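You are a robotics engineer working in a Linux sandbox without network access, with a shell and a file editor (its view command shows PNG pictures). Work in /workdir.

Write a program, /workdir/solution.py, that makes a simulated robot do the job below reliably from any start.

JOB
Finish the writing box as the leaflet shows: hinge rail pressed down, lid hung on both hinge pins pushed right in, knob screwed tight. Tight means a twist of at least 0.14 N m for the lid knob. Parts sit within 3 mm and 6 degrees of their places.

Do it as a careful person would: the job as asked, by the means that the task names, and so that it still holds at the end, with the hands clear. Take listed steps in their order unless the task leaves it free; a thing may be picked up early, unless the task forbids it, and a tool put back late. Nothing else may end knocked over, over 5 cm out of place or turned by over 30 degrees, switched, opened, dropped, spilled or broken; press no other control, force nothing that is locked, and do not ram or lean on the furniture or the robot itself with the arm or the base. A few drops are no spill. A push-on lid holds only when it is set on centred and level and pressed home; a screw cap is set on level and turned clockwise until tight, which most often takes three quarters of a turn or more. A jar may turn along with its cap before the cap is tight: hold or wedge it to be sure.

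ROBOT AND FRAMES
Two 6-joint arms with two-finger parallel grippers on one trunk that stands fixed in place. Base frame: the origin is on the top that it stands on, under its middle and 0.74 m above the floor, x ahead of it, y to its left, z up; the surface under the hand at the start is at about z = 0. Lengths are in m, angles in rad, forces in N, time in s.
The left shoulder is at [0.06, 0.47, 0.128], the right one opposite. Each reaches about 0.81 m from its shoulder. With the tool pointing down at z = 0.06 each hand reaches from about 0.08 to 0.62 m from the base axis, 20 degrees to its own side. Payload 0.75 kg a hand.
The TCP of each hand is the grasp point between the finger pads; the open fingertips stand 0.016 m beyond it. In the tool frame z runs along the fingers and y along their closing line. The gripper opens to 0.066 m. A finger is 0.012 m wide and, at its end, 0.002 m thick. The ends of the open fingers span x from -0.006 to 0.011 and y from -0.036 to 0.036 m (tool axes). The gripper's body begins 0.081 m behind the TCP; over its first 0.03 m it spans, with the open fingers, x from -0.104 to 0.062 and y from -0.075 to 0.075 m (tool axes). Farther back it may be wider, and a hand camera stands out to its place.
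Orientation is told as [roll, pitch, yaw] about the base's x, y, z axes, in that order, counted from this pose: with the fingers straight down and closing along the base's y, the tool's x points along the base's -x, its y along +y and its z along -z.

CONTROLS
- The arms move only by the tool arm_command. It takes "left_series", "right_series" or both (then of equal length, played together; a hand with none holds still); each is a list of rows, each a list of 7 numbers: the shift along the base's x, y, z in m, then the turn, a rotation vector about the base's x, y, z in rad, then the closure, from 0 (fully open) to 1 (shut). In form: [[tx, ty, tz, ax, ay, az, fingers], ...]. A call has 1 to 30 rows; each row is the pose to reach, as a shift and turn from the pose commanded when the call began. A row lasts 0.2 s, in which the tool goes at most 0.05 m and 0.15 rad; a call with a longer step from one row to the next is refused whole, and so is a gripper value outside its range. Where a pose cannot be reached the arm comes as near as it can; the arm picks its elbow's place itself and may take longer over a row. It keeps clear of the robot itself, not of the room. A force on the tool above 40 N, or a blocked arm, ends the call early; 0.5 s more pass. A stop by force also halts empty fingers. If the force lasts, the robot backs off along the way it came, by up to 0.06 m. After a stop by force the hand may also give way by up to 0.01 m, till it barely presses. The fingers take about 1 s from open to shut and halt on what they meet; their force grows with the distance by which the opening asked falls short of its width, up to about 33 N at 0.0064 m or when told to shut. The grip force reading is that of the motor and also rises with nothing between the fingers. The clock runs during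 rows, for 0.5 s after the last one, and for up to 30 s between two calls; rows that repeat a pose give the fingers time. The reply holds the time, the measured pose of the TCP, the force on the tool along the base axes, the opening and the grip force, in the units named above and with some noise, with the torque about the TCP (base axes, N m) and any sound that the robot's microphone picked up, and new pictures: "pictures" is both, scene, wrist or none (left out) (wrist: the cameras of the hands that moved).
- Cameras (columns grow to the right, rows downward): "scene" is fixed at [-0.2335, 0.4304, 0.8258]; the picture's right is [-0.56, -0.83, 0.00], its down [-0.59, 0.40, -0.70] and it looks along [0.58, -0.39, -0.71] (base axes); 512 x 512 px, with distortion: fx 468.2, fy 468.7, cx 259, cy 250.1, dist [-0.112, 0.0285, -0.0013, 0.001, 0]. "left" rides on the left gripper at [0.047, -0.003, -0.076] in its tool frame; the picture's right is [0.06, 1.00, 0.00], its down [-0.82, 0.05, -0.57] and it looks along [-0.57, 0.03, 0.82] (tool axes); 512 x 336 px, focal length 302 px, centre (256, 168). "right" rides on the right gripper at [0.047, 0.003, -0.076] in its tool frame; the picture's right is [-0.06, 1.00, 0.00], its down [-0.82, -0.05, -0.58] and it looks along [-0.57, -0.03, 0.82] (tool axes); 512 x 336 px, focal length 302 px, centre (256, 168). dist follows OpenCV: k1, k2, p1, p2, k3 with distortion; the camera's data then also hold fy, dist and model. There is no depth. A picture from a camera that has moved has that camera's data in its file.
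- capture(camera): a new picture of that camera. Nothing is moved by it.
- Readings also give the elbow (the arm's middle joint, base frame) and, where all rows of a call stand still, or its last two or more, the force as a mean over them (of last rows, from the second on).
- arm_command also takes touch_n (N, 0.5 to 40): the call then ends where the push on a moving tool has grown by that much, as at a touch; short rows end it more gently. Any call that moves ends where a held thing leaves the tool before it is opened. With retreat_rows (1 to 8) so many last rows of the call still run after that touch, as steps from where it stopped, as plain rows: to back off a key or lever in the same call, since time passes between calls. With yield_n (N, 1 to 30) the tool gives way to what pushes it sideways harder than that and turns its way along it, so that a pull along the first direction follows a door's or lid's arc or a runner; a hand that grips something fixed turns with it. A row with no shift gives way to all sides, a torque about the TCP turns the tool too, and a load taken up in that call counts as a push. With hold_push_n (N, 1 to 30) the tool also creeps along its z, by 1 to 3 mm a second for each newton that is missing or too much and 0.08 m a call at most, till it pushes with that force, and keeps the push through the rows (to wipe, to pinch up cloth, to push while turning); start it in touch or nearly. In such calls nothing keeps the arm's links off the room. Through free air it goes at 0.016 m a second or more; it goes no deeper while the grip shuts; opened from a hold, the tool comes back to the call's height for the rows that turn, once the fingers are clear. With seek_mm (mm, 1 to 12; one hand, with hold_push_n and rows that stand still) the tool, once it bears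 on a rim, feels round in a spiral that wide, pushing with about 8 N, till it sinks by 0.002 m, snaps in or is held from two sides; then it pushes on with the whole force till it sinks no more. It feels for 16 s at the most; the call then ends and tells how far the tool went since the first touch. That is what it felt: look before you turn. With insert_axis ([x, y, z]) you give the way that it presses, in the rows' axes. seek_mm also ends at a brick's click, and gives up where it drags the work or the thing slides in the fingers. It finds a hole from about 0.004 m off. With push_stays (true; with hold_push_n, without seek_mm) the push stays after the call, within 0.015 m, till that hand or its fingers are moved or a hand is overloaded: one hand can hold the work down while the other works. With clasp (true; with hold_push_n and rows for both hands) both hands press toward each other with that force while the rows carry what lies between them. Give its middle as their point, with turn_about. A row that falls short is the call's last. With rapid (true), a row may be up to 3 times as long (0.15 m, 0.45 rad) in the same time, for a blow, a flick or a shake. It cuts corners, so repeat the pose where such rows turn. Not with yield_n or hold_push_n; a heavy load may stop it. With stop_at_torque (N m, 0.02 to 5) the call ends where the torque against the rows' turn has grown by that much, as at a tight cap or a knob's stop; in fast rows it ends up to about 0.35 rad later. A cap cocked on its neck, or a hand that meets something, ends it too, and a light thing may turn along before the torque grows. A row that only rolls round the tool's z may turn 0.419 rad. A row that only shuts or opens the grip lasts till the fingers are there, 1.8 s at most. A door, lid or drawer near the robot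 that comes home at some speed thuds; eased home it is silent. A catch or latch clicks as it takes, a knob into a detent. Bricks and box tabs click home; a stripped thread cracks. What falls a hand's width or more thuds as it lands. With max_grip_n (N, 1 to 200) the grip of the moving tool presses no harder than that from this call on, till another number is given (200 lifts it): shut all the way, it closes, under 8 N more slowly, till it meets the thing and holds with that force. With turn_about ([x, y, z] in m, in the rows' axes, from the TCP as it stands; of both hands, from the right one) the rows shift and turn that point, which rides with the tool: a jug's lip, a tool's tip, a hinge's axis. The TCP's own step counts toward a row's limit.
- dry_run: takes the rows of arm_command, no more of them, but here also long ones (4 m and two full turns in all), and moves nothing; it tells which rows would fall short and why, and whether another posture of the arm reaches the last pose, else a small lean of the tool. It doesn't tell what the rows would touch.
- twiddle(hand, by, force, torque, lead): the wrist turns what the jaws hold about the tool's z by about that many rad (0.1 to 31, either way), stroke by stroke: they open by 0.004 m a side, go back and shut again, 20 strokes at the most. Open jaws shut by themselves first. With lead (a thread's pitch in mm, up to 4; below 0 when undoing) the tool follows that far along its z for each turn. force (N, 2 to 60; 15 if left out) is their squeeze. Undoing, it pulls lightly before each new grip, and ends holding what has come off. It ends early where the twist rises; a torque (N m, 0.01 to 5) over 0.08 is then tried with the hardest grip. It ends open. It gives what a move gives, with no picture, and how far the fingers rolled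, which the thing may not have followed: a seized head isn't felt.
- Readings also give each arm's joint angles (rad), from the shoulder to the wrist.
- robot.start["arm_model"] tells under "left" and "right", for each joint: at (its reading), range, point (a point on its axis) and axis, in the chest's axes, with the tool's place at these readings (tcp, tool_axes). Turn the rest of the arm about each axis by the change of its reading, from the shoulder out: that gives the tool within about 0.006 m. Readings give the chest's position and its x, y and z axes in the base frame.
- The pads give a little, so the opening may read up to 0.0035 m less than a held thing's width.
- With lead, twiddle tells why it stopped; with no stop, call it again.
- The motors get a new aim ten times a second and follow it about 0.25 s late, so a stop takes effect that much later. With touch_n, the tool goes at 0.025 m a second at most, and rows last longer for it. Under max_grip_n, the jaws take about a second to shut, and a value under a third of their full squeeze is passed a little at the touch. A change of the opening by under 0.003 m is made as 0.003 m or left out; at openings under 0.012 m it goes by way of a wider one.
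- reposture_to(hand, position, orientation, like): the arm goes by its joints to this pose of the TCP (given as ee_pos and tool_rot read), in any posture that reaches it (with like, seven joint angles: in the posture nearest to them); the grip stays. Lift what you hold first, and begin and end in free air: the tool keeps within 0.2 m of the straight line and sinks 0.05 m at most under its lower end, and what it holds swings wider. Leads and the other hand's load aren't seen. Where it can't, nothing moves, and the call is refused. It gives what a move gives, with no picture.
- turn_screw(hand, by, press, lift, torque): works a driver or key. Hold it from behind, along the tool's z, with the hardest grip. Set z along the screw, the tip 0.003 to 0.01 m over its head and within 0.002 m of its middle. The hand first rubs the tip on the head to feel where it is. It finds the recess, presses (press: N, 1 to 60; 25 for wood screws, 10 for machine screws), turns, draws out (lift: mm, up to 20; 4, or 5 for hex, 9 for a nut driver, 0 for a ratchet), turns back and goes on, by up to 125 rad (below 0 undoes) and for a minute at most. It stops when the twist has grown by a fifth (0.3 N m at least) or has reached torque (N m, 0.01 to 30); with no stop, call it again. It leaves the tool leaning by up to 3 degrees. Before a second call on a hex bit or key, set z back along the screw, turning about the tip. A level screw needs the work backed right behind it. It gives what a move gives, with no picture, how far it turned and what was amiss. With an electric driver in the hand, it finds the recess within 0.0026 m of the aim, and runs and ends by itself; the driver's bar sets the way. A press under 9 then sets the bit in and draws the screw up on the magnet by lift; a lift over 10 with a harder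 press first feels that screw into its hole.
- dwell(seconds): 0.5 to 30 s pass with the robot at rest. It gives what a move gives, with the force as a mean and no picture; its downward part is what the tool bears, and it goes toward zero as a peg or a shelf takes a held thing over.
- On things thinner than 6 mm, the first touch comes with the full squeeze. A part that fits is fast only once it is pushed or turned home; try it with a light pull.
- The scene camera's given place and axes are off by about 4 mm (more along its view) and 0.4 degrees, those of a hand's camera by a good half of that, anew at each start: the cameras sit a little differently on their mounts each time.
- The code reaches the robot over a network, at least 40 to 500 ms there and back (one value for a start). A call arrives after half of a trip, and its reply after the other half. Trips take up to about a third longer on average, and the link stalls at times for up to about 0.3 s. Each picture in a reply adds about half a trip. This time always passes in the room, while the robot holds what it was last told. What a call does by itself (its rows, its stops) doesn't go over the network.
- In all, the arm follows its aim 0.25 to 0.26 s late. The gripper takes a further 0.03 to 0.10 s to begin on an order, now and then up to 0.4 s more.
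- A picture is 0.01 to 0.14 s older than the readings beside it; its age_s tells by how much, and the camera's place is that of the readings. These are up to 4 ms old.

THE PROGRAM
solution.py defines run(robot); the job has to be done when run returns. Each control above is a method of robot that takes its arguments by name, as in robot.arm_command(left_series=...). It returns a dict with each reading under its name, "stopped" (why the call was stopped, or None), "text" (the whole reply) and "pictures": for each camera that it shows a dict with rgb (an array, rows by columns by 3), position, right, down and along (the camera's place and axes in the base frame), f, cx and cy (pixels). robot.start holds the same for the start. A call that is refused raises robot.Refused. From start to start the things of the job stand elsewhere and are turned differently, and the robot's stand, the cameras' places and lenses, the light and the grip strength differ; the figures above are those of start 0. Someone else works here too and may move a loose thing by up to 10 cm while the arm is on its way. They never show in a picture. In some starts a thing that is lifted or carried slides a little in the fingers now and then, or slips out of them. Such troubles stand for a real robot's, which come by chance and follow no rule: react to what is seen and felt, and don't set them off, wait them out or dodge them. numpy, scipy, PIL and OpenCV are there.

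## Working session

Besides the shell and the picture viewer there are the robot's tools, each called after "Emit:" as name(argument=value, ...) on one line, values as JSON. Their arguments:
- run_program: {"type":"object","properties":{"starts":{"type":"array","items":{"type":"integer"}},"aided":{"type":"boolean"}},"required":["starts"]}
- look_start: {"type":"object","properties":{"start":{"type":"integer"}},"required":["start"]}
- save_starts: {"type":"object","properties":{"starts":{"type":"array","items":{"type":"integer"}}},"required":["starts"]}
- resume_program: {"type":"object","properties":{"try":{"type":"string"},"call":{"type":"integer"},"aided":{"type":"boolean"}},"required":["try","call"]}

Start 0 reads:
clock: 0.0
left_ee_pos: [0.3142, 0.3863, 0.3359]
left_tool_rot: [0.003, 0.011, 0.002]
left_ft_force: [-0.3, 0.7, -0.4]
left_wrist_torque: [-0.02, 0.03, 0.02]
left_opening: 0.0659
left_grasp_force: 0.0
left_joint angles: [0.318, -0.236, 0.0, 1.459, 0.0, 1.93, 0.318]
left_elbow: [0.0479, 0.474, 0.4341]
right_ee_pos: [0.4082, -0.5732, 0.228]
right_tool_rot: [0.007, 0.03, -0.005]
right_ft_force: [-0.8, 0.0, -0.1]
right_wrist_torque: [0.04, -0.01, 0.01]
right_opening: 0.0659
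right_grasp_force: 0.0
right_joint angles: [-0.288, 0.033, 0.0, 1.532, -0.002, 1.607, -0.283]
right_elbow: [0.127, -0.4902, 0.4261]
chest position: [0.0, 0.0002, 0.1281]
chest axes: [[1.0, 0.0004, 0.0], [-0.0004, 1.0, 0.0], [0.0, 0.0, 1.0]]
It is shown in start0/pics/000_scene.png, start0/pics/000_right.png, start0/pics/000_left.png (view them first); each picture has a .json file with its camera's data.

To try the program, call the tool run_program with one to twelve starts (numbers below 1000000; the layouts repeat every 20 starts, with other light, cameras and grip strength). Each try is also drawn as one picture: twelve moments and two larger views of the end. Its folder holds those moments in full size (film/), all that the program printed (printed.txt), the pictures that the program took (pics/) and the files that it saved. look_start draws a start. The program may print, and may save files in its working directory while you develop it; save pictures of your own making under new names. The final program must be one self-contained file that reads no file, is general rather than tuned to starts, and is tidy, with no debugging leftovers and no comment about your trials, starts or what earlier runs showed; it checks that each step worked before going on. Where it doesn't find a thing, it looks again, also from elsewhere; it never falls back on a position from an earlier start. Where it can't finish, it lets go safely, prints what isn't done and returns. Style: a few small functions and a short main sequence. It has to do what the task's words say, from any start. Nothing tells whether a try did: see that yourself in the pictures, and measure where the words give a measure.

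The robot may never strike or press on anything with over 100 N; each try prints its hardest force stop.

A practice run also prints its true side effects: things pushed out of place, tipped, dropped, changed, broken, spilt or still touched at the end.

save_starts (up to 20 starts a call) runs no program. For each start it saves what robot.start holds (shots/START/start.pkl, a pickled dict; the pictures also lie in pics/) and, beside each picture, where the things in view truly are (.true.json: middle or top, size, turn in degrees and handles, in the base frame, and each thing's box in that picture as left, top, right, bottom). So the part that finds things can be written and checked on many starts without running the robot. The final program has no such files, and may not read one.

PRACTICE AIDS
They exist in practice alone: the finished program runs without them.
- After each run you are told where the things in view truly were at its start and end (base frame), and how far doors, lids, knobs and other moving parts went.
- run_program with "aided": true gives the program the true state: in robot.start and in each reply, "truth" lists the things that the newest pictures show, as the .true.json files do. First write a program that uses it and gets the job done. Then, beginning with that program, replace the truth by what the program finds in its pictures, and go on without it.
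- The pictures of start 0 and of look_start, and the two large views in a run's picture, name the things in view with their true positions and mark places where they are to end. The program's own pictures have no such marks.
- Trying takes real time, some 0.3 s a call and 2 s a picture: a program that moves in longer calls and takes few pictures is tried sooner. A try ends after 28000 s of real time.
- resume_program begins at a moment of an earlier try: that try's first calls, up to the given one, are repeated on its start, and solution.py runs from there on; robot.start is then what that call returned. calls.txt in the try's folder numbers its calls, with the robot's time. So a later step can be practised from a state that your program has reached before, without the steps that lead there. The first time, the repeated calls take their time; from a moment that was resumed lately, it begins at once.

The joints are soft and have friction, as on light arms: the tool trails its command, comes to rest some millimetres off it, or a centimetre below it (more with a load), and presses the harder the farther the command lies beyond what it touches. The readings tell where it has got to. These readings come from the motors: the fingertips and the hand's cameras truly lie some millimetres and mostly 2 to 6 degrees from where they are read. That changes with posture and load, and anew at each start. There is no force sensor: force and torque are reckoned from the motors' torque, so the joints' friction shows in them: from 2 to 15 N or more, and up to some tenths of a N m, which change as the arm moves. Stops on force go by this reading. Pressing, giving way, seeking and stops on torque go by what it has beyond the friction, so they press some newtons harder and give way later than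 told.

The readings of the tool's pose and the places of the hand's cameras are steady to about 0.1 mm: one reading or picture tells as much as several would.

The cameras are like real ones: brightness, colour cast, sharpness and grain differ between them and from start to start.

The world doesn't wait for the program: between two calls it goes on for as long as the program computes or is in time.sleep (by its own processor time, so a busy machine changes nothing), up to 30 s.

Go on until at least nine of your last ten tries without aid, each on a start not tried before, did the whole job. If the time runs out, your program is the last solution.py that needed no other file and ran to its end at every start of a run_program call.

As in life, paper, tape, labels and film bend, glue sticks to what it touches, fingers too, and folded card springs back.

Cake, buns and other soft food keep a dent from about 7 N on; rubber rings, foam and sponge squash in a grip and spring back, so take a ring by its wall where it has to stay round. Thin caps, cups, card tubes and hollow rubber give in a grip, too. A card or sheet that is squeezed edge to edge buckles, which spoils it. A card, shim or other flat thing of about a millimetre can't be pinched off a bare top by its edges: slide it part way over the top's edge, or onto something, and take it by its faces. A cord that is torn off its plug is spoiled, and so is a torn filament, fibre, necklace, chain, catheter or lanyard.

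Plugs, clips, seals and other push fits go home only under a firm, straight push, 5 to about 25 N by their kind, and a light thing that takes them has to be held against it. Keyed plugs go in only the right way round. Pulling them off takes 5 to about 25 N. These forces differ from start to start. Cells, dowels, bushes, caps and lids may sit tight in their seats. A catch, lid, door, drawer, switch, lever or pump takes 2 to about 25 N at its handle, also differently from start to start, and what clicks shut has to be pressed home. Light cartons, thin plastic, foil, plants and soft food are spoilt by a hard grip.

```bash
cd /workdir; ls -laR . | head -50; cat start0/pics/*.json; nproc; free -g; python3 -V
```

```text
.:
total 16
drwxr-xr-x  4 agent agent 4096 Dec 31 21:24 .
drwxr-xr-x 22 root  root  4096 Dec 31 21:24 ..
drwxr-xr-x  2 agent agent 4096 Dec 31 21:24 pics
drwxr-xr-x  3 agent agent 4096 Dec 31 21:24 start0

./pics:
total 8
drwxr-xr-x 2 agent agent 4096 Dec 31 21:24 .
drwxr-xr-x 4 agent agent 4096 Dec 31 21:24 ..

./start0:
total 12
drwxr-xr-x 3 agent agent 4096 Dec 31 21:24 .
drwxr-xr-x 4 agent agent 4096 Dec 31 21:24 ..
drwxr-xr-x 2 agent agent 4096 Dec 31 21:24 pics

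./start0/pics:
total 712
drwxr-xr-x 2 agent agent   4096 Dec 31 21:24 .
drwxr-xr-x 3 agent agent   4096 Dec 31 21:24 ..
-rw-r--r-- 1 agent agent    196 Jan  1  1970 000_left.json
-rw-r--r-- 1 agent agent 192461 Jan  1  1970 000_left.png
-rw-r--r-- 1 agent agent    200 Jan  1  1970 000_right.json
-rw-r--r-- 1 agent agent 185491 Jan  1  1970 000_right.png
-rw-r--r-- 1 agent agent    277 Jan  1  1970 000_scene.json
-rw-r--r-- 1 agent agent 327018 Jan  1  1970 000_scene.png
{"position": [0.268, 0.3828, 0.4126], "right": [-0.0612, 0.9981, 0.0043], "down": [0.8225, 0.048, 0.5669], "along": [0.5656, 0.0382, -0.8239], "f": 302.2, "cx": 256.0, "cy": 168.0, "age_s": 0.043}{"position": [0.3632, -0.5712, 0.3058], "right": [0.0645, 0.9979, 0.0051], "down": [0.8327, -0.0566, 0.5508], "along": [0.5499, -0.0313, -0.8346], "f": 302.2, "cx": 256.0, "cy": 168.0, "age_s": 0.039}{"position": [-0.2335, 0.4304, 0.8258], "right": [-0.5559, -0.8312, 0.0], "down": [-0.5908, 0.3951, -0.7035], "along": [0.5848, -0.3911, -0.7107], "f": 468.2, "cx": 259.0, "cy": 250.1, "fy": 468.7, "dist": [-0.112, 0.0285, -0.0013, 0.001, 0], "model": "radial", "age_s": 0.114}2
               total        used        free      shared  buff/cache   available
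Mem:               3           0           3           0           0           3
Swap:              0           0           0
Python 3.13.15
```

View /workdir/start0/pics/000_scene.png

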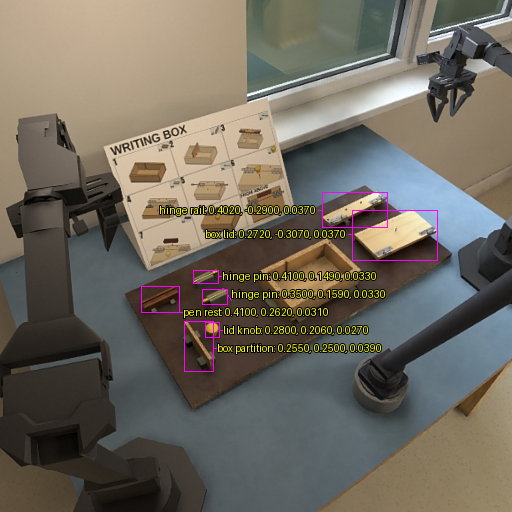

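View /workdir/start0/pics/000_right.png

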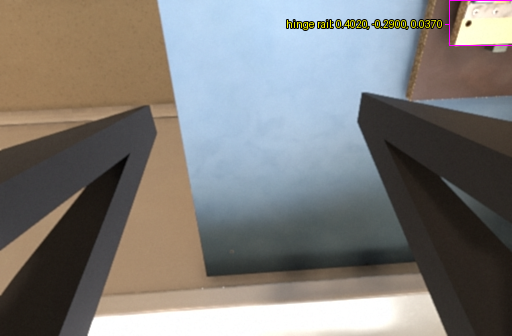

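View /workdir/start0/pics/000_left.png

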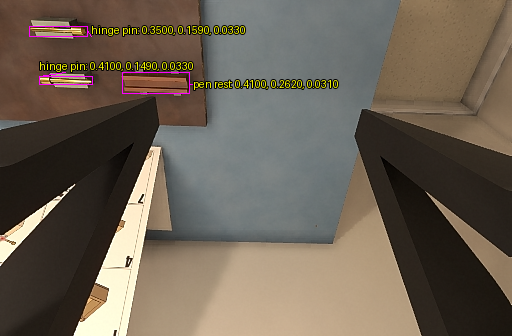

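Emit:
save_starts(starts=[0,1,2,3,4,5,6,7,8,9,10,11,12,13,14,15,16,17,18,19])

```text
shots/0: start.pkl, pics/000_scene.true.json, pics/000_right.true.json, pics/000_left.true.json
shots/1: start.pkl, pics/000_scene.true.json, pics/000_right.true.json, pics/000_left.true.json
shots/2: start.pkl, pics/000_scene.true.json, pics/000_right.true.json, pics/000_left.true.json
shots/3: start.pkl, pics/000_scene.true.json, pics/000_right.true.json, pics/000_left.true.json
shots/4: start.pkl, pics/000_scene.true.json, pics/000_right.true.json, pics/000_left.true.json
shots/5: start.pkl, pics/000_scene.true.json, pics/000_right.true.json, pics/000_left.true.json
shots/6: start.pkl, pics/000_scene.true.json, pics/000_right.true.json, pics/000_left.true.json
shots/7: start.pkl, pics/000_scene.true.json, pics/000_right.true.json, pics/000_left.true.json
shots/8: start.pkl, pics/000_scene.true.json, pics/000_right.true.json, pics/000_left.true.json
shots/9: start.pkl, pics/000_scene.true.json, pics/000_right.true.json, pics/000_left.true.json
shots/10: start.pkl, pics/000_scene.true.json, pics/000_right.true.json, pics/000_left.true.json
shots/11: start.pkl, pics/000_scene.true.json, pics/000_right.true.json, pics/000_left.true.json
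shots/12: start.pkl, pics/000_scene.true.json, pics/000_right.true.json, pics/000_left.true.json
shots/13: start.pkl, pics/000_scene.true.json, pics/000_right.true.json, pics/000_left.true.json
shots/14: start.pkl, pics/000_scene.true.json, pics/000_right.true.json, pics/000_left.true.json
shots/15: start.pkl, pics/000_scene.true.json, pics/000_right.true.json, pics/000_left.true.json
shots/16: start.pkl, pics/000_scene.true.json, pics/000_right.true.json, pics/000_left.true.json
shots/17: start.pkl, pics/000_scene.true.json, pics/000_right.true.json, pics/000_left.true.json
shots/18: start.pkl, pics/000_scene.true.json, pics/000_right.true.json, pics/000_left.true.json
shots/19: start.pkl, pics/000_scene.true.json, pics/000_right.true.json, pics/000_left.true.json
```

```bash
cd /workdir; ls -R shots | head -30; cat shots/0/pics/*scene*.true.json; python3 -c "
import pickle
d=pickle.load(open('shots/0/start.pkl','rb'))
for k,v in d.items():
    if k=='pictures':
        print(k,{a:{kk:(vv if kk!='rgb' else vv.shape) for kk,vv in b.items()} for a,b in v.items()})
    else: print(k,v)
"; pip list 2>/dev/null
```

```text
shots:
0
1
10
11
12
13
14
15
16
17
18
19
2
3
4
5
6
7
8
9

shots/0:
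pics
start.pkl

shots/0/pics:
000_left.json
000_left.png
000_left.true.json
{"time_s": 0.0, "things": [{"name": "box partition", "centre": [0.255, 0.25, 0.039], "size": [0.006, 0.103, 0.042], "yaw": -90.0, "tilt": 0, "foot_top_z": [0.018, 0.06], "box": [184, 321, 213, 371]}, {"name": "box lid", "centre": [0.272, -0.307, 0.037], "size": [0.19, 0.099, 0.037], "yaw": 86.0, "tilt": 0, "foot_top_z": [0.018, 0.055], "box": [352, 210, 437, 260]}, {"name": "pen rest", "centre": [0.41, 0.262, 0.031], "size": [0.08, 0.02, 0.015], "yaw": -90.0, "tilt": 0, "foot_top_z": [0.023, 0.038], "box": [141, 286, 179, 312]}, {"name": "hinge pin", "centre": [0.35, 0.159, 0.033], "size": [0.01, 0.01, 0.064], "yaw": 0.0, "tilt": 90, "foot_top_z": [0.028, 0.039], "box": [202, 289, 227, 304]}, {"name": "hinge pin", "centre": [0.41, 0.149, 0.033], "size": [0.01, 0.01, 0.064], "yaw": 180.0, "tilt": 90, "foot_top_z": [0.028, 0.039], "box": [193, 270, 218, 283]}, {"name": "hinge rail", "centre": [0.402, -0.29, 0.037], "size": [0.19, 0.041, 0.019], "yaw": -90.0, "tilt": 0, "foot_top_z": [0.027, 0.046], "box": [322, 192, 387, 227]}, {"name": "lid knob", "centre": [0.28, 0.206, 0.027], "size": [0.026, 0.026, 0.024], "yaw": -20.0, "tilt": 0, "foot_top_z": [0.015, 0.039], "box": [205, 322, 219, 337]}]}stopped None
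text clock: 0.0
left_ee_pos: [0.3142, 0.3863, 0.3359]
left_tool_rot: [0.003, 0.011, 0.002]
left_ft_force: [-0.3, 0.7, -0.4]
left_wrist_torque: [-0.02, 0.03, 0.02]
left_opening: 0.0659
left_grasp_force: 0.0
left_joint angles: [0.318, -0.236, 0.0, 1.459, 0.0, 1.93, 0.318]
left_elbow: [0.0479, 0.474, 0.4341]
right_ee_pos: [0.4082, -0.5732, 0.228]
right_tool_rot: [0.007, 0.03, -0.005]
right_ft_force: [-0.8, 0.0, -0.1]
right_wrist_torque: [0.04, -0.01, 0.01]
right_opening: 0.0659
right_grasp_force: 0.0
right_joint angles: [-0.288, 0.033, 0.0, 1.532, -0.002, 1.607, -0.283]
right_elbow: [0.127, -0.4902, 0.4261]
chest position: [0.0, 0.0002, 0.1281]
chest axes: [[1.0, 0.0004, 0.0], [-0.0004, 1.0, 0.0], [0.0, 0.0, 1.0]]
clock 0.0
left_ee_pos [0.3142, 0.3863, 0.3359]
left_tool_rot [0.003, 0.011, 0.002]
left_ft_force [-0.3, 0.7, -0.4]
left_wrist_torque [-0.02, 0.03, 0.02]
left_opening 0.0659
left_grasp_force 0.0
left_joint angles [0.318, -0.236, 0.0, 1.459, 0.0, 1.93, 0.318]
left_elbow [0.0479, 0.474, 0.4341]
right_ee_pos [0.4082, -0.5732, 0.228]
right_tool_rot [0.007, 0.03, -0.005]
right_ft_force [-0.8, 0.0, -0.1]
right_wrist_torque [0.04, -0.01, 0.01]
right_opening 0.0659
right_grasp_force 0.0
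right_joint angles [-0.288, 0.033, 0.0, 1.532, -0.002, 1.607, -0.283]
right_elbow [0.127, -0.4902, 0.4261]
chest position [0.0, 0.0002, 0.1281]
chest axes [[1.0, 0.0004, 0.0], [-0.0004, 1.0, 0.0], [0.0, 0.0, 1.0]]
pictures {'scene': {'position': array([-0.2335,  0.4304,  0.8258]), 'right': array([-0.5559, -0.8312,  0.    ]), 'down': array([-0.5908,  0.3951, -0.7035]), 'along': array([ 0.5848, -0.3911, -0.7107]), 'f': 468.2, 'cx': 259.0, 'cy': 250.1, 'fy': 468.7, 'dist': array([-0.112 ,  0.0285, -0.0013,  0.001 ,  0.    ]), 'model': 'radial', 'age_s': 0.114, 'rgb': (512, 512, 3)}, 'right': {'position': array([ 0.3632, -0.5712,  0.3058]), 'right': array([0.0645, 0.9979, 0.0051]), 'down': array([ 0.8327, -0.0566,  0.5508]), 'along': array([ 0.5499, -0.0313, -0.8346]), 'f': 302.2, 'cx': 256.0, 'cy': 168.0, 'age_s': 0.039, 'rgb': (336, 512, 3)}, 'left': {'position': array([0.268 , 0.3828, 0.4126]), 'right': array([-0.0612,  0.9981,  0.0043]), 'down': array([0.8225, 0.048 , 0.5669]), 'along': array([ 0.5656,  0.0382, -0.8239]), 'f': 302.2, 'cx': 256.0, 'cy': 168.0, 'age_s': 0.043, 'rgb': (336, 512, 3)}}
arm_model {'left': {'at': [0.31817, -0.23544, 0.0, 1.45944, 0.0007, 1.92946, 0.31852], 'range': [[-3.05433, 3.05433], [-1.81514, 1.22173], [0.0, 0.0], [0.03491, 3.10669], [-3.05433, 3.05433], [-1.8326, 2.19911], [-3.05433, 3.05433]], 'point': [[0.06, 0.47, -0.048], [0.06, 0.47, 0.0], [0.06, 0.47, 0.0], [0.0485, 0.4738, 0.3057], [0.2272, 0.4149, 0.3736], [0.3165, 0.3855, 0.4076], [0.3153, 0.3858, 0.3029]], 'axis': [[0.0, 0.0, -1.0], [0.3128, 0.9498, 0.0], [0.0, 0.0, 0.0], [0.3128, 0.9498, 0.0], [-0.8933, 0.2942, -0.3398], [0.313, 0.9497, -0.0006], [0.0115, -0.0031, 0.9999]], 'slides': [False, False, False, False, False, False, False], 'tcp': [0.3143, 0.3861, 0.2079], 'tool_axes':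 [[-0.9999, -0.0009, 0.0107], [-0.0009, 1.0, 0.0032], [-0.0107, 0.0031, -0.9999]]}, 'right': {'at': [-0.28746, 0.03281, 0.0, 1.5317, -0.00227, 1.6078, -0.28327], 'range': [[-3.05433, 3.05433], [-1.81514, 1.22173], [0.0, 0.0], [0.03491, 3.10669], [-3.05433, 3.05433], [-1.8326, 2.19911], [-3.05433, 3.05433]], 'point': [[0.06, -0.47, -0.048], [0.06, -0.47, 0.0], [0.06, -0.47, 0.0], [0.1265, -0.4897, 0.2979], [0.3183, -0.5464, 0.2992], [0.4142, -0.5747, 0.2998], [0.4111, -0.574, 0.1951]], 'axis': [[0.0, 0.0, 1.0], [0.2835, 0.959, 0.0], [0.0, 0.0, 0.0], [0.2835, 0.959, 0.0], [0.9589, -0.2835, 0.0062], [0.2835, 0.959, -0.0023], [-0.0302, 0.0065, -0.9995]], 'slides': [False, False, False, False, False, False, False], 'tcp': [0.4083, -0.5734, 0.1001], 'tool_axes': [[-0.9996, 0.0049, 0.0294], [0.0051, 1.0, 0.0063], [-0.0294, 0.0065, -0.9995]]}}
```

```bash
cd /workdir; python3 -c "
import json
for s in range(20):
    d=json.load(open(f'shots/{s}/pics/000_scene.true.json'))
    print(s)
    for t in d['things']: print('   ',t['name'],t['centre'],t['size'],t['yaw'],t['tilt'],t['foot_top_z'], {k:v for k,v in t.items() if k not in ('name','centre','size','yaw','tilt','foot_top_z','box')})
"
python3 -c "
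from PIL import Image
ims=[Image.open(f'shots/{s}/pics/000_scene.png') for s in range(20)]
for k in range(0,20,6):
    W=Image.new('RGB',(1536,1024))
    for i,im in enumerate(ims[k:k+6]): W.paste(im,((i%3)*512,(i//3)*512))
    W.save(f'/tmp/m{k}.png')
im=ims[0].crop((90,90,310,280)).resize((1320,1140),Image.LANCZOS); im.save('/tmp/leaf.png')
"; python3 -c "import cv2,scipy,numpy;print(cv2.__version__,scipy.__version__,numpy.__version__)"; python3 -c "import matplotlib"; python3 -c "import torch"; python3 -c "import sklearn"; python3 -c "import numba"; which gcc g++
```

```text
0
    box partition [0.255, 0.25, 0.039] [0.006, 0.103, 0.042] -90.0 0 [0.018, 0.06] {}
    box lid [0.272, -0.307, 0.037] [0.19, 0.099, 0.037] 86.0 0 [0.018, 0.055] {}
    pen rest [0.41, 0.262, 0.031] [0.08, 0.02, 0.015] -90.0 0 [0.023, 0.038] {}
    hinge pin [0.35, 0.159, 0.033] [0.01, 0.01, 0.064] 0.0 90 [0.028, 0.039] {}
    hinge pin [0.41, 0.149, 0.033] [0.01, 0.01, 0.064] 180.0 90 [0.028, 0.039] {}
    hinge rail [0.402, -0.29, 0.037] [0.19, 0.041, 0.019] -90.0 0 [0.027, 0.046] {}
    lid knob [0.28, 0.206, 0.027] [0.026, 0.026, 0.024] -20.0 0 [0.015, 0.039] {}
1
    box partition [0.255, 0.3, 0.039] [0.006, 0.103, 0.042] -90.0 0 [0.018, 0.06] {}
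    box lid [0.274, -0.24, 0.037] [0.19, 0.099, 0.037] -90.0 0 [0.018, 0.055] {}
    pen rest [0.41, 0.312, 0.031] [0.08, 0.02, 0.015] -90.0 0 [0.023, 0.038] {}
    hinge pin [0.35, 0.209, 0.033] [0.01, 0.01, 0.064] 0.0 90 [0.028, 0.039] {}
    hinge pin [0.41, 0.199, 0.033] [0.01, 0.01, 0.064] 180.0 90 [0.028, 0.039] {}
    hinge rail [0.402, -0.24, 0.037] [0.19, 0.041, 0.019] -90.0 0 [0.027, 0.046] {}
    lid knob [0.273, 0.261, 0.027] [0.026, 0.026, 0.024] -175.0 0 [0.015, 0.039] {}
2
    box partition [0.255, 0.25, 0.039] [0.006, 0.103, 0.042] -90.0 0 [0.018, 0.06] {}
    box lid [0.24, -0.354, 0.035] [0.19, 0.099, 0.037] 41.0 11 [-0.004, 0.074] {}
    pen rest [0.41, 0.262, 0.031] [0.08, 0.02, 0.015] -90.0 0 [0.023, 0.038] {}
    hinge pin [0.35, 0.159, 0.033] [0.01, 0.01, 0.064] 0.0 90 [0.028, 0.039] {}
    hinge pin [0.41, 0.149, 0.033] [0.01, 0.01, 0.064] 180.0 90 [0.028, 0.039] {}
    hinge rail [0.402, -0.29, 0.037] [0.19, 0.041, 0.019] -90.0 0 [0.027, 0.046] {}
    lid knob [0.286, 0.11, 0.027] [0.026, 0.026, 0.024] 60.0 0 [0.015, 0.039] {}
    plywood writing box [0.275, -0.04, 0.044] [0.19, 0.12, 0.058] -90.0 0 [0.015, 0.073] {}
    hinged box board [0.32, -0.04, 0.018] [0.72, 0.32, 0.035] -90.0 0 [0.0, 0.035] {}
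    writing box leaflet [0.598, -0.043, 0.133] [0.42, 0.193, 0.265] -89.0 0 [0.0, 0.265] {}
3
    box partition [0.255, 0.25, 0.039] [0.006, 0.103, 0.042] -90.0 0 [0.018, 0.06] {}
    box lid [0.274, -0.29, 0.037] [0.19, 0.099, 0.037] -90.0 0 [0.018, 0.055] {}
    pen rest [0.41, 0.262, 0.031] [0.08, 0.02, 0.015] -90.0 0 [0.023, 0.038] {}
    hinge pin [0.35, 0.159, 0.033] [0.01, 0.01, 0.064] 0.0 90 [0.028, 0.039] {}
    hinge pin [0.41, 0.149, 0.033] [0.01, 0.01, 0.064] 180.0 90 [0.028, 0.039] {}
    hinge rail [0.402, -0.29, 0.037] [0.19, 0.041, 0.019] -90.0 0 [0.027, 0.046] {}
    lid knob [0.254, 0.092, 0.027] [0.026, 0.026, 0.024] -146.0 0 [0.015, 0.039] {}
4
    box partition [0.255, 0.25, 0.039] [0.006, 0.103, 0.042] -90.0 0 [0.018, 0.06] {}
    box lid [0.28, -0.301, 0.037] [0.19, 0.099, 0.037] 103.0 0 [0.018, 0.055] {}
    pen rest [0.41, 0.262, 0.031] [0.08, 0.02, 0.015] -90.0 0 [0.023, 0.038] {}
    hinge pin [0.35, 0.159, 0.033] [0.01, 0.01, 0.064] 0.0 90 [0.028, 0.039] {}
    hinge pin [0.41, 0.149, 0.033] [0.01, 0.01, 0.064] 180.0 90 [0.028, 0.039] {}
    hinge rail [0.402, -0.29, 0.037] [0.19, 0.041, 0.019] -90.0 0 [0.027, 0.046] {}
    lid knob [0.306, 0.208, 0.027] [0.026, 0.026, 0.024] 58.0 0 [0.015, 0.039] {}
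    writing box leaflet [0.609, -0.155, 0.133] [0.42, 0.193, 0.265] -88.0 0 [0.0, 0.265] {}
5
    box partition [0.205, 0.3, 0.039] [0.006, 0.103, 0.042] -90.0 0 [0.018, 0.06] {}
    box lid [0.224, -0.24, 0.037] [0.19, 0.099, 0.037] -90.0 0 [0.018, 0.055] {}
    pen rest [0.36, 0.312, 0.031] [0.08, 0.02, 0.015] -90.0 0 [0.023, 0.038] {}
    hinge pin [0.3, 0.209, 0.033] [0.01, 0.01, 0.064] 0.0 90 [0.028, 0.039] {}
    hinge pin [0.36, 0.199, 0.033] [0.01, 0.01, 0.064] 180.0 90 [0.028, 0.039] {}
    hinge rail [0.352, -0.24, 0.037] [0.19, 0.041, 0.019] -90.0 0 [0.027, 0.046] {}
    lid knob [0.195, 0.133, 0.027] [0.026, 0.026, 0.024] -90.0 0 [0.015, 0.039] {}
6
    box partition [0.305, 0.25, 0.039] [0.006, 0.103, 0.042] -90.0 0 [0.018, 0.06] {}
    box lid [0.324, -0.29, 0.037] [0.19, 0.099, 0.037] -90.0 0 [0.018, 0.055] {}
    pen rest [0.46, 0.262, 0.031] [0.08, 0.02, 0.015] -90.0 0 [0.023, 0.038] {}
    hinge pin [0.4, 0.159, 0.033] [0.01, 0.01, 0.064] 0.0 90 [0.028, 0.039] {}
    hinge pin [0.46, 0.149, 0.033] [0.01, 0.01, 0.064] 180.0 90 [0.028, 0.039] {}
    hinge rail [0.452, -0.29, 0.037] [0.19, 0.041, 0.019] -90.0 0 [0.027, 0.046] {}
    lid knob [0.347, 0.144, 0.027] [0.026, 0.026, 0.024] 45.0 0 [0.015, 0.039] {}
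    plywood writing box [0.325, -0.04, 0.044] [0.19, 0.12, 0.058] -90.0 0 [0.015, 0.073] {}
    hinged box board [0.37, -0.04, 0.018] [0.72, 0.32, 0.035] -90.0 0 [0.0, 0.035] {}
    writing box leaflet [0.654, -0.056, 0.133] [0.42, 0.193, 0.265] -88.0 0 [0.0, 0.265] {}
7
    box partition [0.305, 0.3, 0.039] [0.006, 0.103, 0.042] -90.0 0 [0.018, 0.06] {}
    box lid [0.312, -0.315, 0.029] [0.19, 0.099, 0.037] -171.0 19 [-0.01, 0.067] {}
    pen rest [0.46, 0.312, 0.031] [0.08, 0.02, 0.015] -90.0 0 [0.023, 0.038] {}
    hinge pin [0.4, 0.209, 0.033] [0.01, 0.01, 0.064] 0.0 90 [0.028, 0.039] {}
    hinge pin [0.46, 0.199, 0.033] [0.01, 0.01, 0.064] 180.0 90 [0.028, 0.039] {}
    hinge rail [0.452, -0.24, 0.037] [0.19, 0.041, 0.019] -90.0 0 [0.027, 0.046] {}
    lid knob [0.289, 0.235, 0.027] [0.026, 0.026, 0.024] -144.0 0 [0.015, 0.039] {}
    plywood writing box [0.325, 0.01, 0.044] [0.19, 0.12, 0.058] -90.0 0 [0.015, 0.073] {}
    hinged box board [0.37, 0.01, 0.018] [0.72, 0.32, 0.035] -90.0 0 [0.0, 0.035] {}
8
    box partition [0.255, 0.25, 0.039] [0.006, 0.103, 0.042] -90.0 0 [0.018, 0.06] {}
    box lid [0.274, -0.29, 0.037] [0.19, 0.099, 0.037] -90.0 0 [0.018, 0.055] {}
    pen rest [0.41, 0.262, 0.031] [0.08, 0.02, 0.015] -90.0 0 [0.023, 0.038] {}
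    hinge pin [0.35, 0.159, 0.033] [0.01, 0.01, 0.064] 0.0 90 [0.028, 0.039] {}
    hinge pin [0.41, 0.149, 0.033] [0.01, 0.01, 0.064] 180.0 90 [0.028, 0.039] {}
    hinge rail [0.402, -0.29, 0.037] [0.19, 0.041, 0.019] -90.0 0 [0.027, 0.046] {}
    lid knob [0.308, 0.208, 0.027] [0.026, 0.026, 0.024] -34.0 0 [0.015, 0.039] {}
    writing box leaflet [0.612, -0.099, 0.133] [0.42, 0.193, 0.265] -95.0 0 [0.0, 0.265] {}
9
    box partition [0.305, 0.35, 0.039] [0.006, 0.103, 0.042] -90.0 0 [0.018, 0.06] {}
    box lid [0.324, -0.19, 0.037] [0.19, 0.099, 0.037] -90.0 0 [0.018, 0.055] {}
    pen rest [0.46, 0.362, 0.031] [0.08, 0.02, 0.015] -90.0 0 [0.023, 0.038] {}
    hinge pin [0.4, 0.259, 0.033] [0.01, 0.01, 0.064] 0.0 90 [0.028, 0.039] {}
    hinge pin [0.46, 0.249, 0.033] [0.01, 0.01, 0.064] 180.0 90 [0.028, 0.039] {}
    hinge rail [0.452, -0.19, 0.037] [0.19, 0.041, 0.019] -90.0 0 [0.027, 0.046] {}
    lid knob [0.314, 0.216, 0.027] [0.026, 0.026, 0.024] -21.0 0 [0.015, 0.039] {}
    plywood writing box [0.325, 0.06, 0.044] [0.19, 0.12, 0.058] -90.0 0 [0.015, 0.073] {}
    hinged box board [0.37, 0.06, 0.018] [0.72, 0.32, 0.035] -90.0 0 [0.0, 0.035] {}
10
    box partition [0.305, 0.35, 0.039] [0.006, 0.103, 0.042] -90.0 0 [0.018, 0.06] {}
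    box lid [0.308, -0.199, 0.037] [0.19, 0.099, 0.037] -71.0 0 [0.018, 0.055] {}
    pen rest [0.46, 0.362, 0.031] [0.08, 0.02, 0.015] -90.0 0 [0.023, 0.038] {}
    hinge pin [0.4, 0.259, 0.033] [0.01, 0.01, 0.064] 0.0 90 [0.028, 0.039] {}
    hinge pin [0.46, 0.249, 0.033] [0.01, 0.01, 0.064] 180.0 90 [0.028, 0.039] {}
    hinge rail [0.452, -0.19, 0.037] [0.19, 0.041, 0.019] -90.0 0 [0.027, 0.046] {}
    lid knob [0.354, 0.236, 0.027] [0.026, 0.026, 0.024] -31.0 0 [0.015, 0.039] {}
11
    box partition [0.305, 0.25, 0.039] [0.006, 0.103, 0.042] -90.0 0 [0.018, 0.06] {}
    box lid [0.305, -0.356, 0.036] [0.19, 0.099, 0.037] 18.0 3 [0.013, 0.058] {}
    pen rest [0.46, 0.262, 0.031] [0.08, 0.02, 0.015] -90.0 0 [0.023, 0.038] {}
    hinge pin [0.4, 0.159, 0.033] [0.01, 0.01, 0.064] 0.0 90 [0.028, 0.039] {}
    hinge pin [0.46, 0.149, 0.033] [0.01, 0.01, 0.064] 180.0 90 [0.028, 0.039] {}
    hinge rail [0.452, -0.29, 0.037] [0.19, 0.041, 0.019] -90.0 0 [0.027, 0.046] {}
    lid knob [0.321, 0.085, 0.027] [0.026, 0.026, 0.024] 171.0 0 [0.015, 0.039] {}
    plywood writing box [0.325, -0.04, 0.044] [0.19, 0.12, 0.058] -90.0 0 [0.015, 0.073] {}
    hinged box board [0.37, -0.04, 0.018] [0.72, 0.32, 0.035] -90.0 0 [0.0, 0.035] {}
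    writing box leaflet [0.65, -0.13, 0.133] [0.42, 0.193, 0.265] -90.0 0 [0.0, 0.265] {}
12
    box partition [0.255, 0.25, 0.039] [0.006, 0.103, 0.042] -90.0 0 [0.018, 0.06] {}
    box lid [0.269, -0.305, 0.037] [0.19, 0.099, 0.037] 91.0 0 [0.018, 0.055] {}
    pen rest [0.41, 0.262, 0.031] [0.08, 0.02, 0.015] -90.0 0 [0.023, 0.038] {}
    hinge pin [0.35, 0.159, 0.033] [0.01, 0.01, 0.064] 0.0 90 [0.028, 0.039] {}
    hinge pin [0.41, 0.149, 0.033] [0.01, 0.01, 0.064] 180.0 90 [0.028, 0.039] {}
    hinge rail [0.402, -0.29, 0.037] [0.19, 0.041, 0.019] -90.0 0 [0.027, 0.046] {}
    lid knob [0.302, 0.095, 0.027] [0.026, 0.026, 0.024] -108.0 0 [0.015, 0.039] {}
13
    box partition [0.255, 0.25, 0.039] [0.006, 0.103, 0.042] -90.0 0 [0.018, 0.06] {}
    box lid [0.274, -0.29, 0.037] [0.19, 0.099, 0.037] -90.0 0 [0.018, 0.055] {}
    pen rest [0.41, 0.262, 0.031] [0.08, 0.02, 0.015] -90.0 0 [0.023, 0.038] {}
    hinge pin [0.35, 0.159, 0.033] [0.01, 0.01, 0.064] 0.0 90 [0.028, 0.039] {}
    hinge pin [0.41, 0.149, 0.033] [0.01, 0.01, 0.064] 180.0 90 [0.028, 0.039] {}
    hinge rail [0.402, -0.29, 0.037] [0.19, 0.041, 0.019] -90.0 0 [0.027, 0.046] {}
    lid knob [0.286, 0.192, 0.027] [0.026, 0.026, 0.024] 155.0 0 [0.015, 0.039] {}
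14
    box partition [0.305, 0.25, 0.039] [0.006, 0.103, 0.042] -90.0 0 [0.018, 0.06] {}
    box lid [0.324, -0.29, 0.037] [0.19, 0.099, 0.037] -90.0 0 [0.018, 0.055] {}
    pen rest [0.46, 0.262, 0.031] [0.08, 0.02, 0.015] -90.0 0 [0.023, 0.038] {}
    hinge pin [0.4, 0.159, 0.033] [0.01, 0.01, 0.064] 0.0 90 [0.028, 0.039] {}
    hinge pin [0.46, 0.149, 0.033] [0.01, 0.01, 0.064] 180.0 90 [0.028, 0.039] {}
    hinge rail [0.452, -0.29, 0.037] [0.19, 0.041, 0.019] -90.0 0 [0.027, 0.046] {}
    lid knob [0.321, 0.108, 0.027] [0.026, 0.026, 0.024] -44.0 0 [0.015, 0.039] {}
    plywood writing box [0.325, -0.04, 0.044] [0.19, 0.12, 0.058] -90.0 0 [0.015, 0.073] {}
15
    box partition [0.305, 0.35, 0.039] [0.006, 0.103, 0.042] -90.0 0 [0.018, 0.06] {}
    box lid [0.324, -0.19, 0.037] [0.19, 0.099, 0.037] -90.0 0 [0.018, 0.055] {}
    pen rest [0.46, 0.362, 0.031] [0.08, 0.02, 0.015] -90.0 0 [0.023, 0.038] {}
    hinge pin [0.4, 0.259, 0.033] [0.01, 0.01, 0.064] 0.0 90 [0.028, 0.039] {}
    hinge pin [0.46, 0.249, 0.033] [0.01, 0.01, 0.064] 180.0 90 [0.028, 0.039] {}
    hinge rail [0.452, -0.19, 0.037] [0.19, 0.041, 0.019] -90.0 0 [0.027, 0.046] {}
    lid knob [0.354, 0.31, 0.027] [0.026, 0.026, 0.024] 103.0 0 [0.015, 0.039] {}
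    plywood writing box [0.325, 0.06, 0.044] [0.19, 0.12, 0.058] -90.0 0 [0.015, 0.073] {}
    hinged box board [0.37, 0.06, 0.018] [0.72, 0.32, 0.035] -90.0 0 [0.0, 0.035] {}
16
    box partition [0.305, 0.25, 0.039] [0.006, 0.103, 0.042] -90.0 0 [0.018, 0.06] {}
    box lid [0.288, -0.371, 0.033] [0.19, 0.099, 0.037] 19.0 8 [0.0, 0.066] {}
    pen rest [0.46, 0.262, 0.031] [0.08, 0.02, 0.015] -90.0 0 [0.023, 0.038] {}
    hinge pin [0.4, 0.159, 0.033] [0.01, 0.01, 0.064] 0.0 90 [0.028, 0.039] {}
    hinge pin [0.46, 0.149, 0.033] [0.01, 0.01, 0.064] 180.0 90 [0.028, 0.039] {}
    hinge rail [0.452, -0.29, 0.037] [0.19, 0.041, 0.019] -90.0 0 [0.027, 0.046] {}
    lid knob [0.333, 0.167, 0.027] [0.026, 0.026, 0.024] -77.0 0 [0.015, 0.039] {}
    writing box leaflet [0.667, -0.125, 0.133] [0.42, 0.193, 0.265] -93.0 0 [0.0, 0.265] {}
17
    box partition [0.205, 0.3, 0.039] [0.006, 0.103, 0.042] -90.0 0 [0.018, 0.06] {}
    box lid [0.211, -0.322, 0.035] [0.19, 0.099, 0.037] -71.0 3 [0.011, 0.059] {}
    pen rest [0.36, 0.312, 0.031] [0.08, 0.02, 0.015] -90.0 0 [0.023, 0.038] {}
    hinge pin [0.3, 0.209, 0.033] [0.01, 0.01, 0.064] 0.0 90 [0.028, 0.039] {}
    hinge pin [0.36, 0.199, 0.033] [0.01, 0.01, 0.064] 180.0 90 [0.028, 0.039] {}
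    hinge rail [0.352, -0.24, 0.037] [0.19, 0.041, 0.019] -90.0 0 [0.027, 0.046] {}
    lid knob [0.221, 0.231, 0.027] [0.026, 0.026, 0.024] 78.0 0 [0.015, 0.039] {}
18
    box partition [0.305, 0.3, 0.039] [0.006, 0.103, 0.042] -90.0 0 [0.018, 0.06] {}
    box lid [0.312, -0.226, 0.03] [0.19, 0.099, 0.037] -174.0 15 [-0.003, 0.063] {}
    pen rest [0.46, 0.312, 0.031] [0.08, 0.02, 0.015] -90.0 0 [0.023, 0.038] {}
    hinge pin [0.4, 0.209, 0.033] [0.01, 0.01, 0.064] 0.0 90 [0.028, 0.039] {}
    hinge pin [0.46, 0.199, 0.033] [0.01, 0.01, 0.064] 180.0 90 [0.028, 0.039] {}
    hinge rail [0.452, -0.24, 0.037] [0.19, 0.041, 0.019] -90.0 0 [0.027, 0.046] {}
    lid knob [0.359, 0.223, 0.027] [0.026, 0.026, 0.024] -11.0 0 [0.015, 0.039] {}
19
    box partition [0.305, 0.3, 0.039] [0.006, 0.103, 0.042] -90.0 0 [0.018, 0.06] {}
    box lid [0.351, -0.281, 0.037] [0.19, 0.099, 0.037] 93.0 3 [0.015, 0.059] {}
    pen rest [0.46, 0.312, 0.031] [0.08, 0.02, 0.015] -90.0 0 [0.023, 0.038] {}
    hinge pin [0.4, 0.209, 0.033] [0.01, 0.01, 0.064] 0.0 90 [0.028, 0.039] {}
    hinge pin [0.46, 0.199, 0.033] [0.01, 0.01, 0.064] 180.0 90 [0.028, 0.039] {}
    hinge rail [0.452, -0.24, 0.037] [0.19, 0.041, 0.019] -90.0 0 [0.027, 0.046] {}
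    lid knob [0.331, 0.255, 0.027] [0.026, 0.026, 0.024] 174.0 0 [0.015, 0.039] {}
4.12.0 1.16.1 2.3.5Traceback (most recent call last):
  File "<string>", line 1, in <module>
    import matplotlib
ModuleNotFoundError: No module named 'matplotlib'
Traceback (most recent call last):
  File "<string>", line 1, in <module>
    import torch
ModuleNotFoundError: No module named 'torch'
Traceback (most recent call last):
  File "<string>", line 1, in <module>
    import sklearn
ModuleNotFoundError: No module named 'sklearn'
Traceback (most recent call last):
  File "<string>", line 1, in <module>
    import numba
ModuleNotFoundError: No module named 'numba'
which: no gcc in (/usr/local/sbin:/usr/local/bin:/usr/sbin:/usr/bin:/sbin:/bin)
which: no g++ in (/usr/local/sbin:/usr/local/bin:/usr/sbin:/usr/bin:/sbin:/bin)
```

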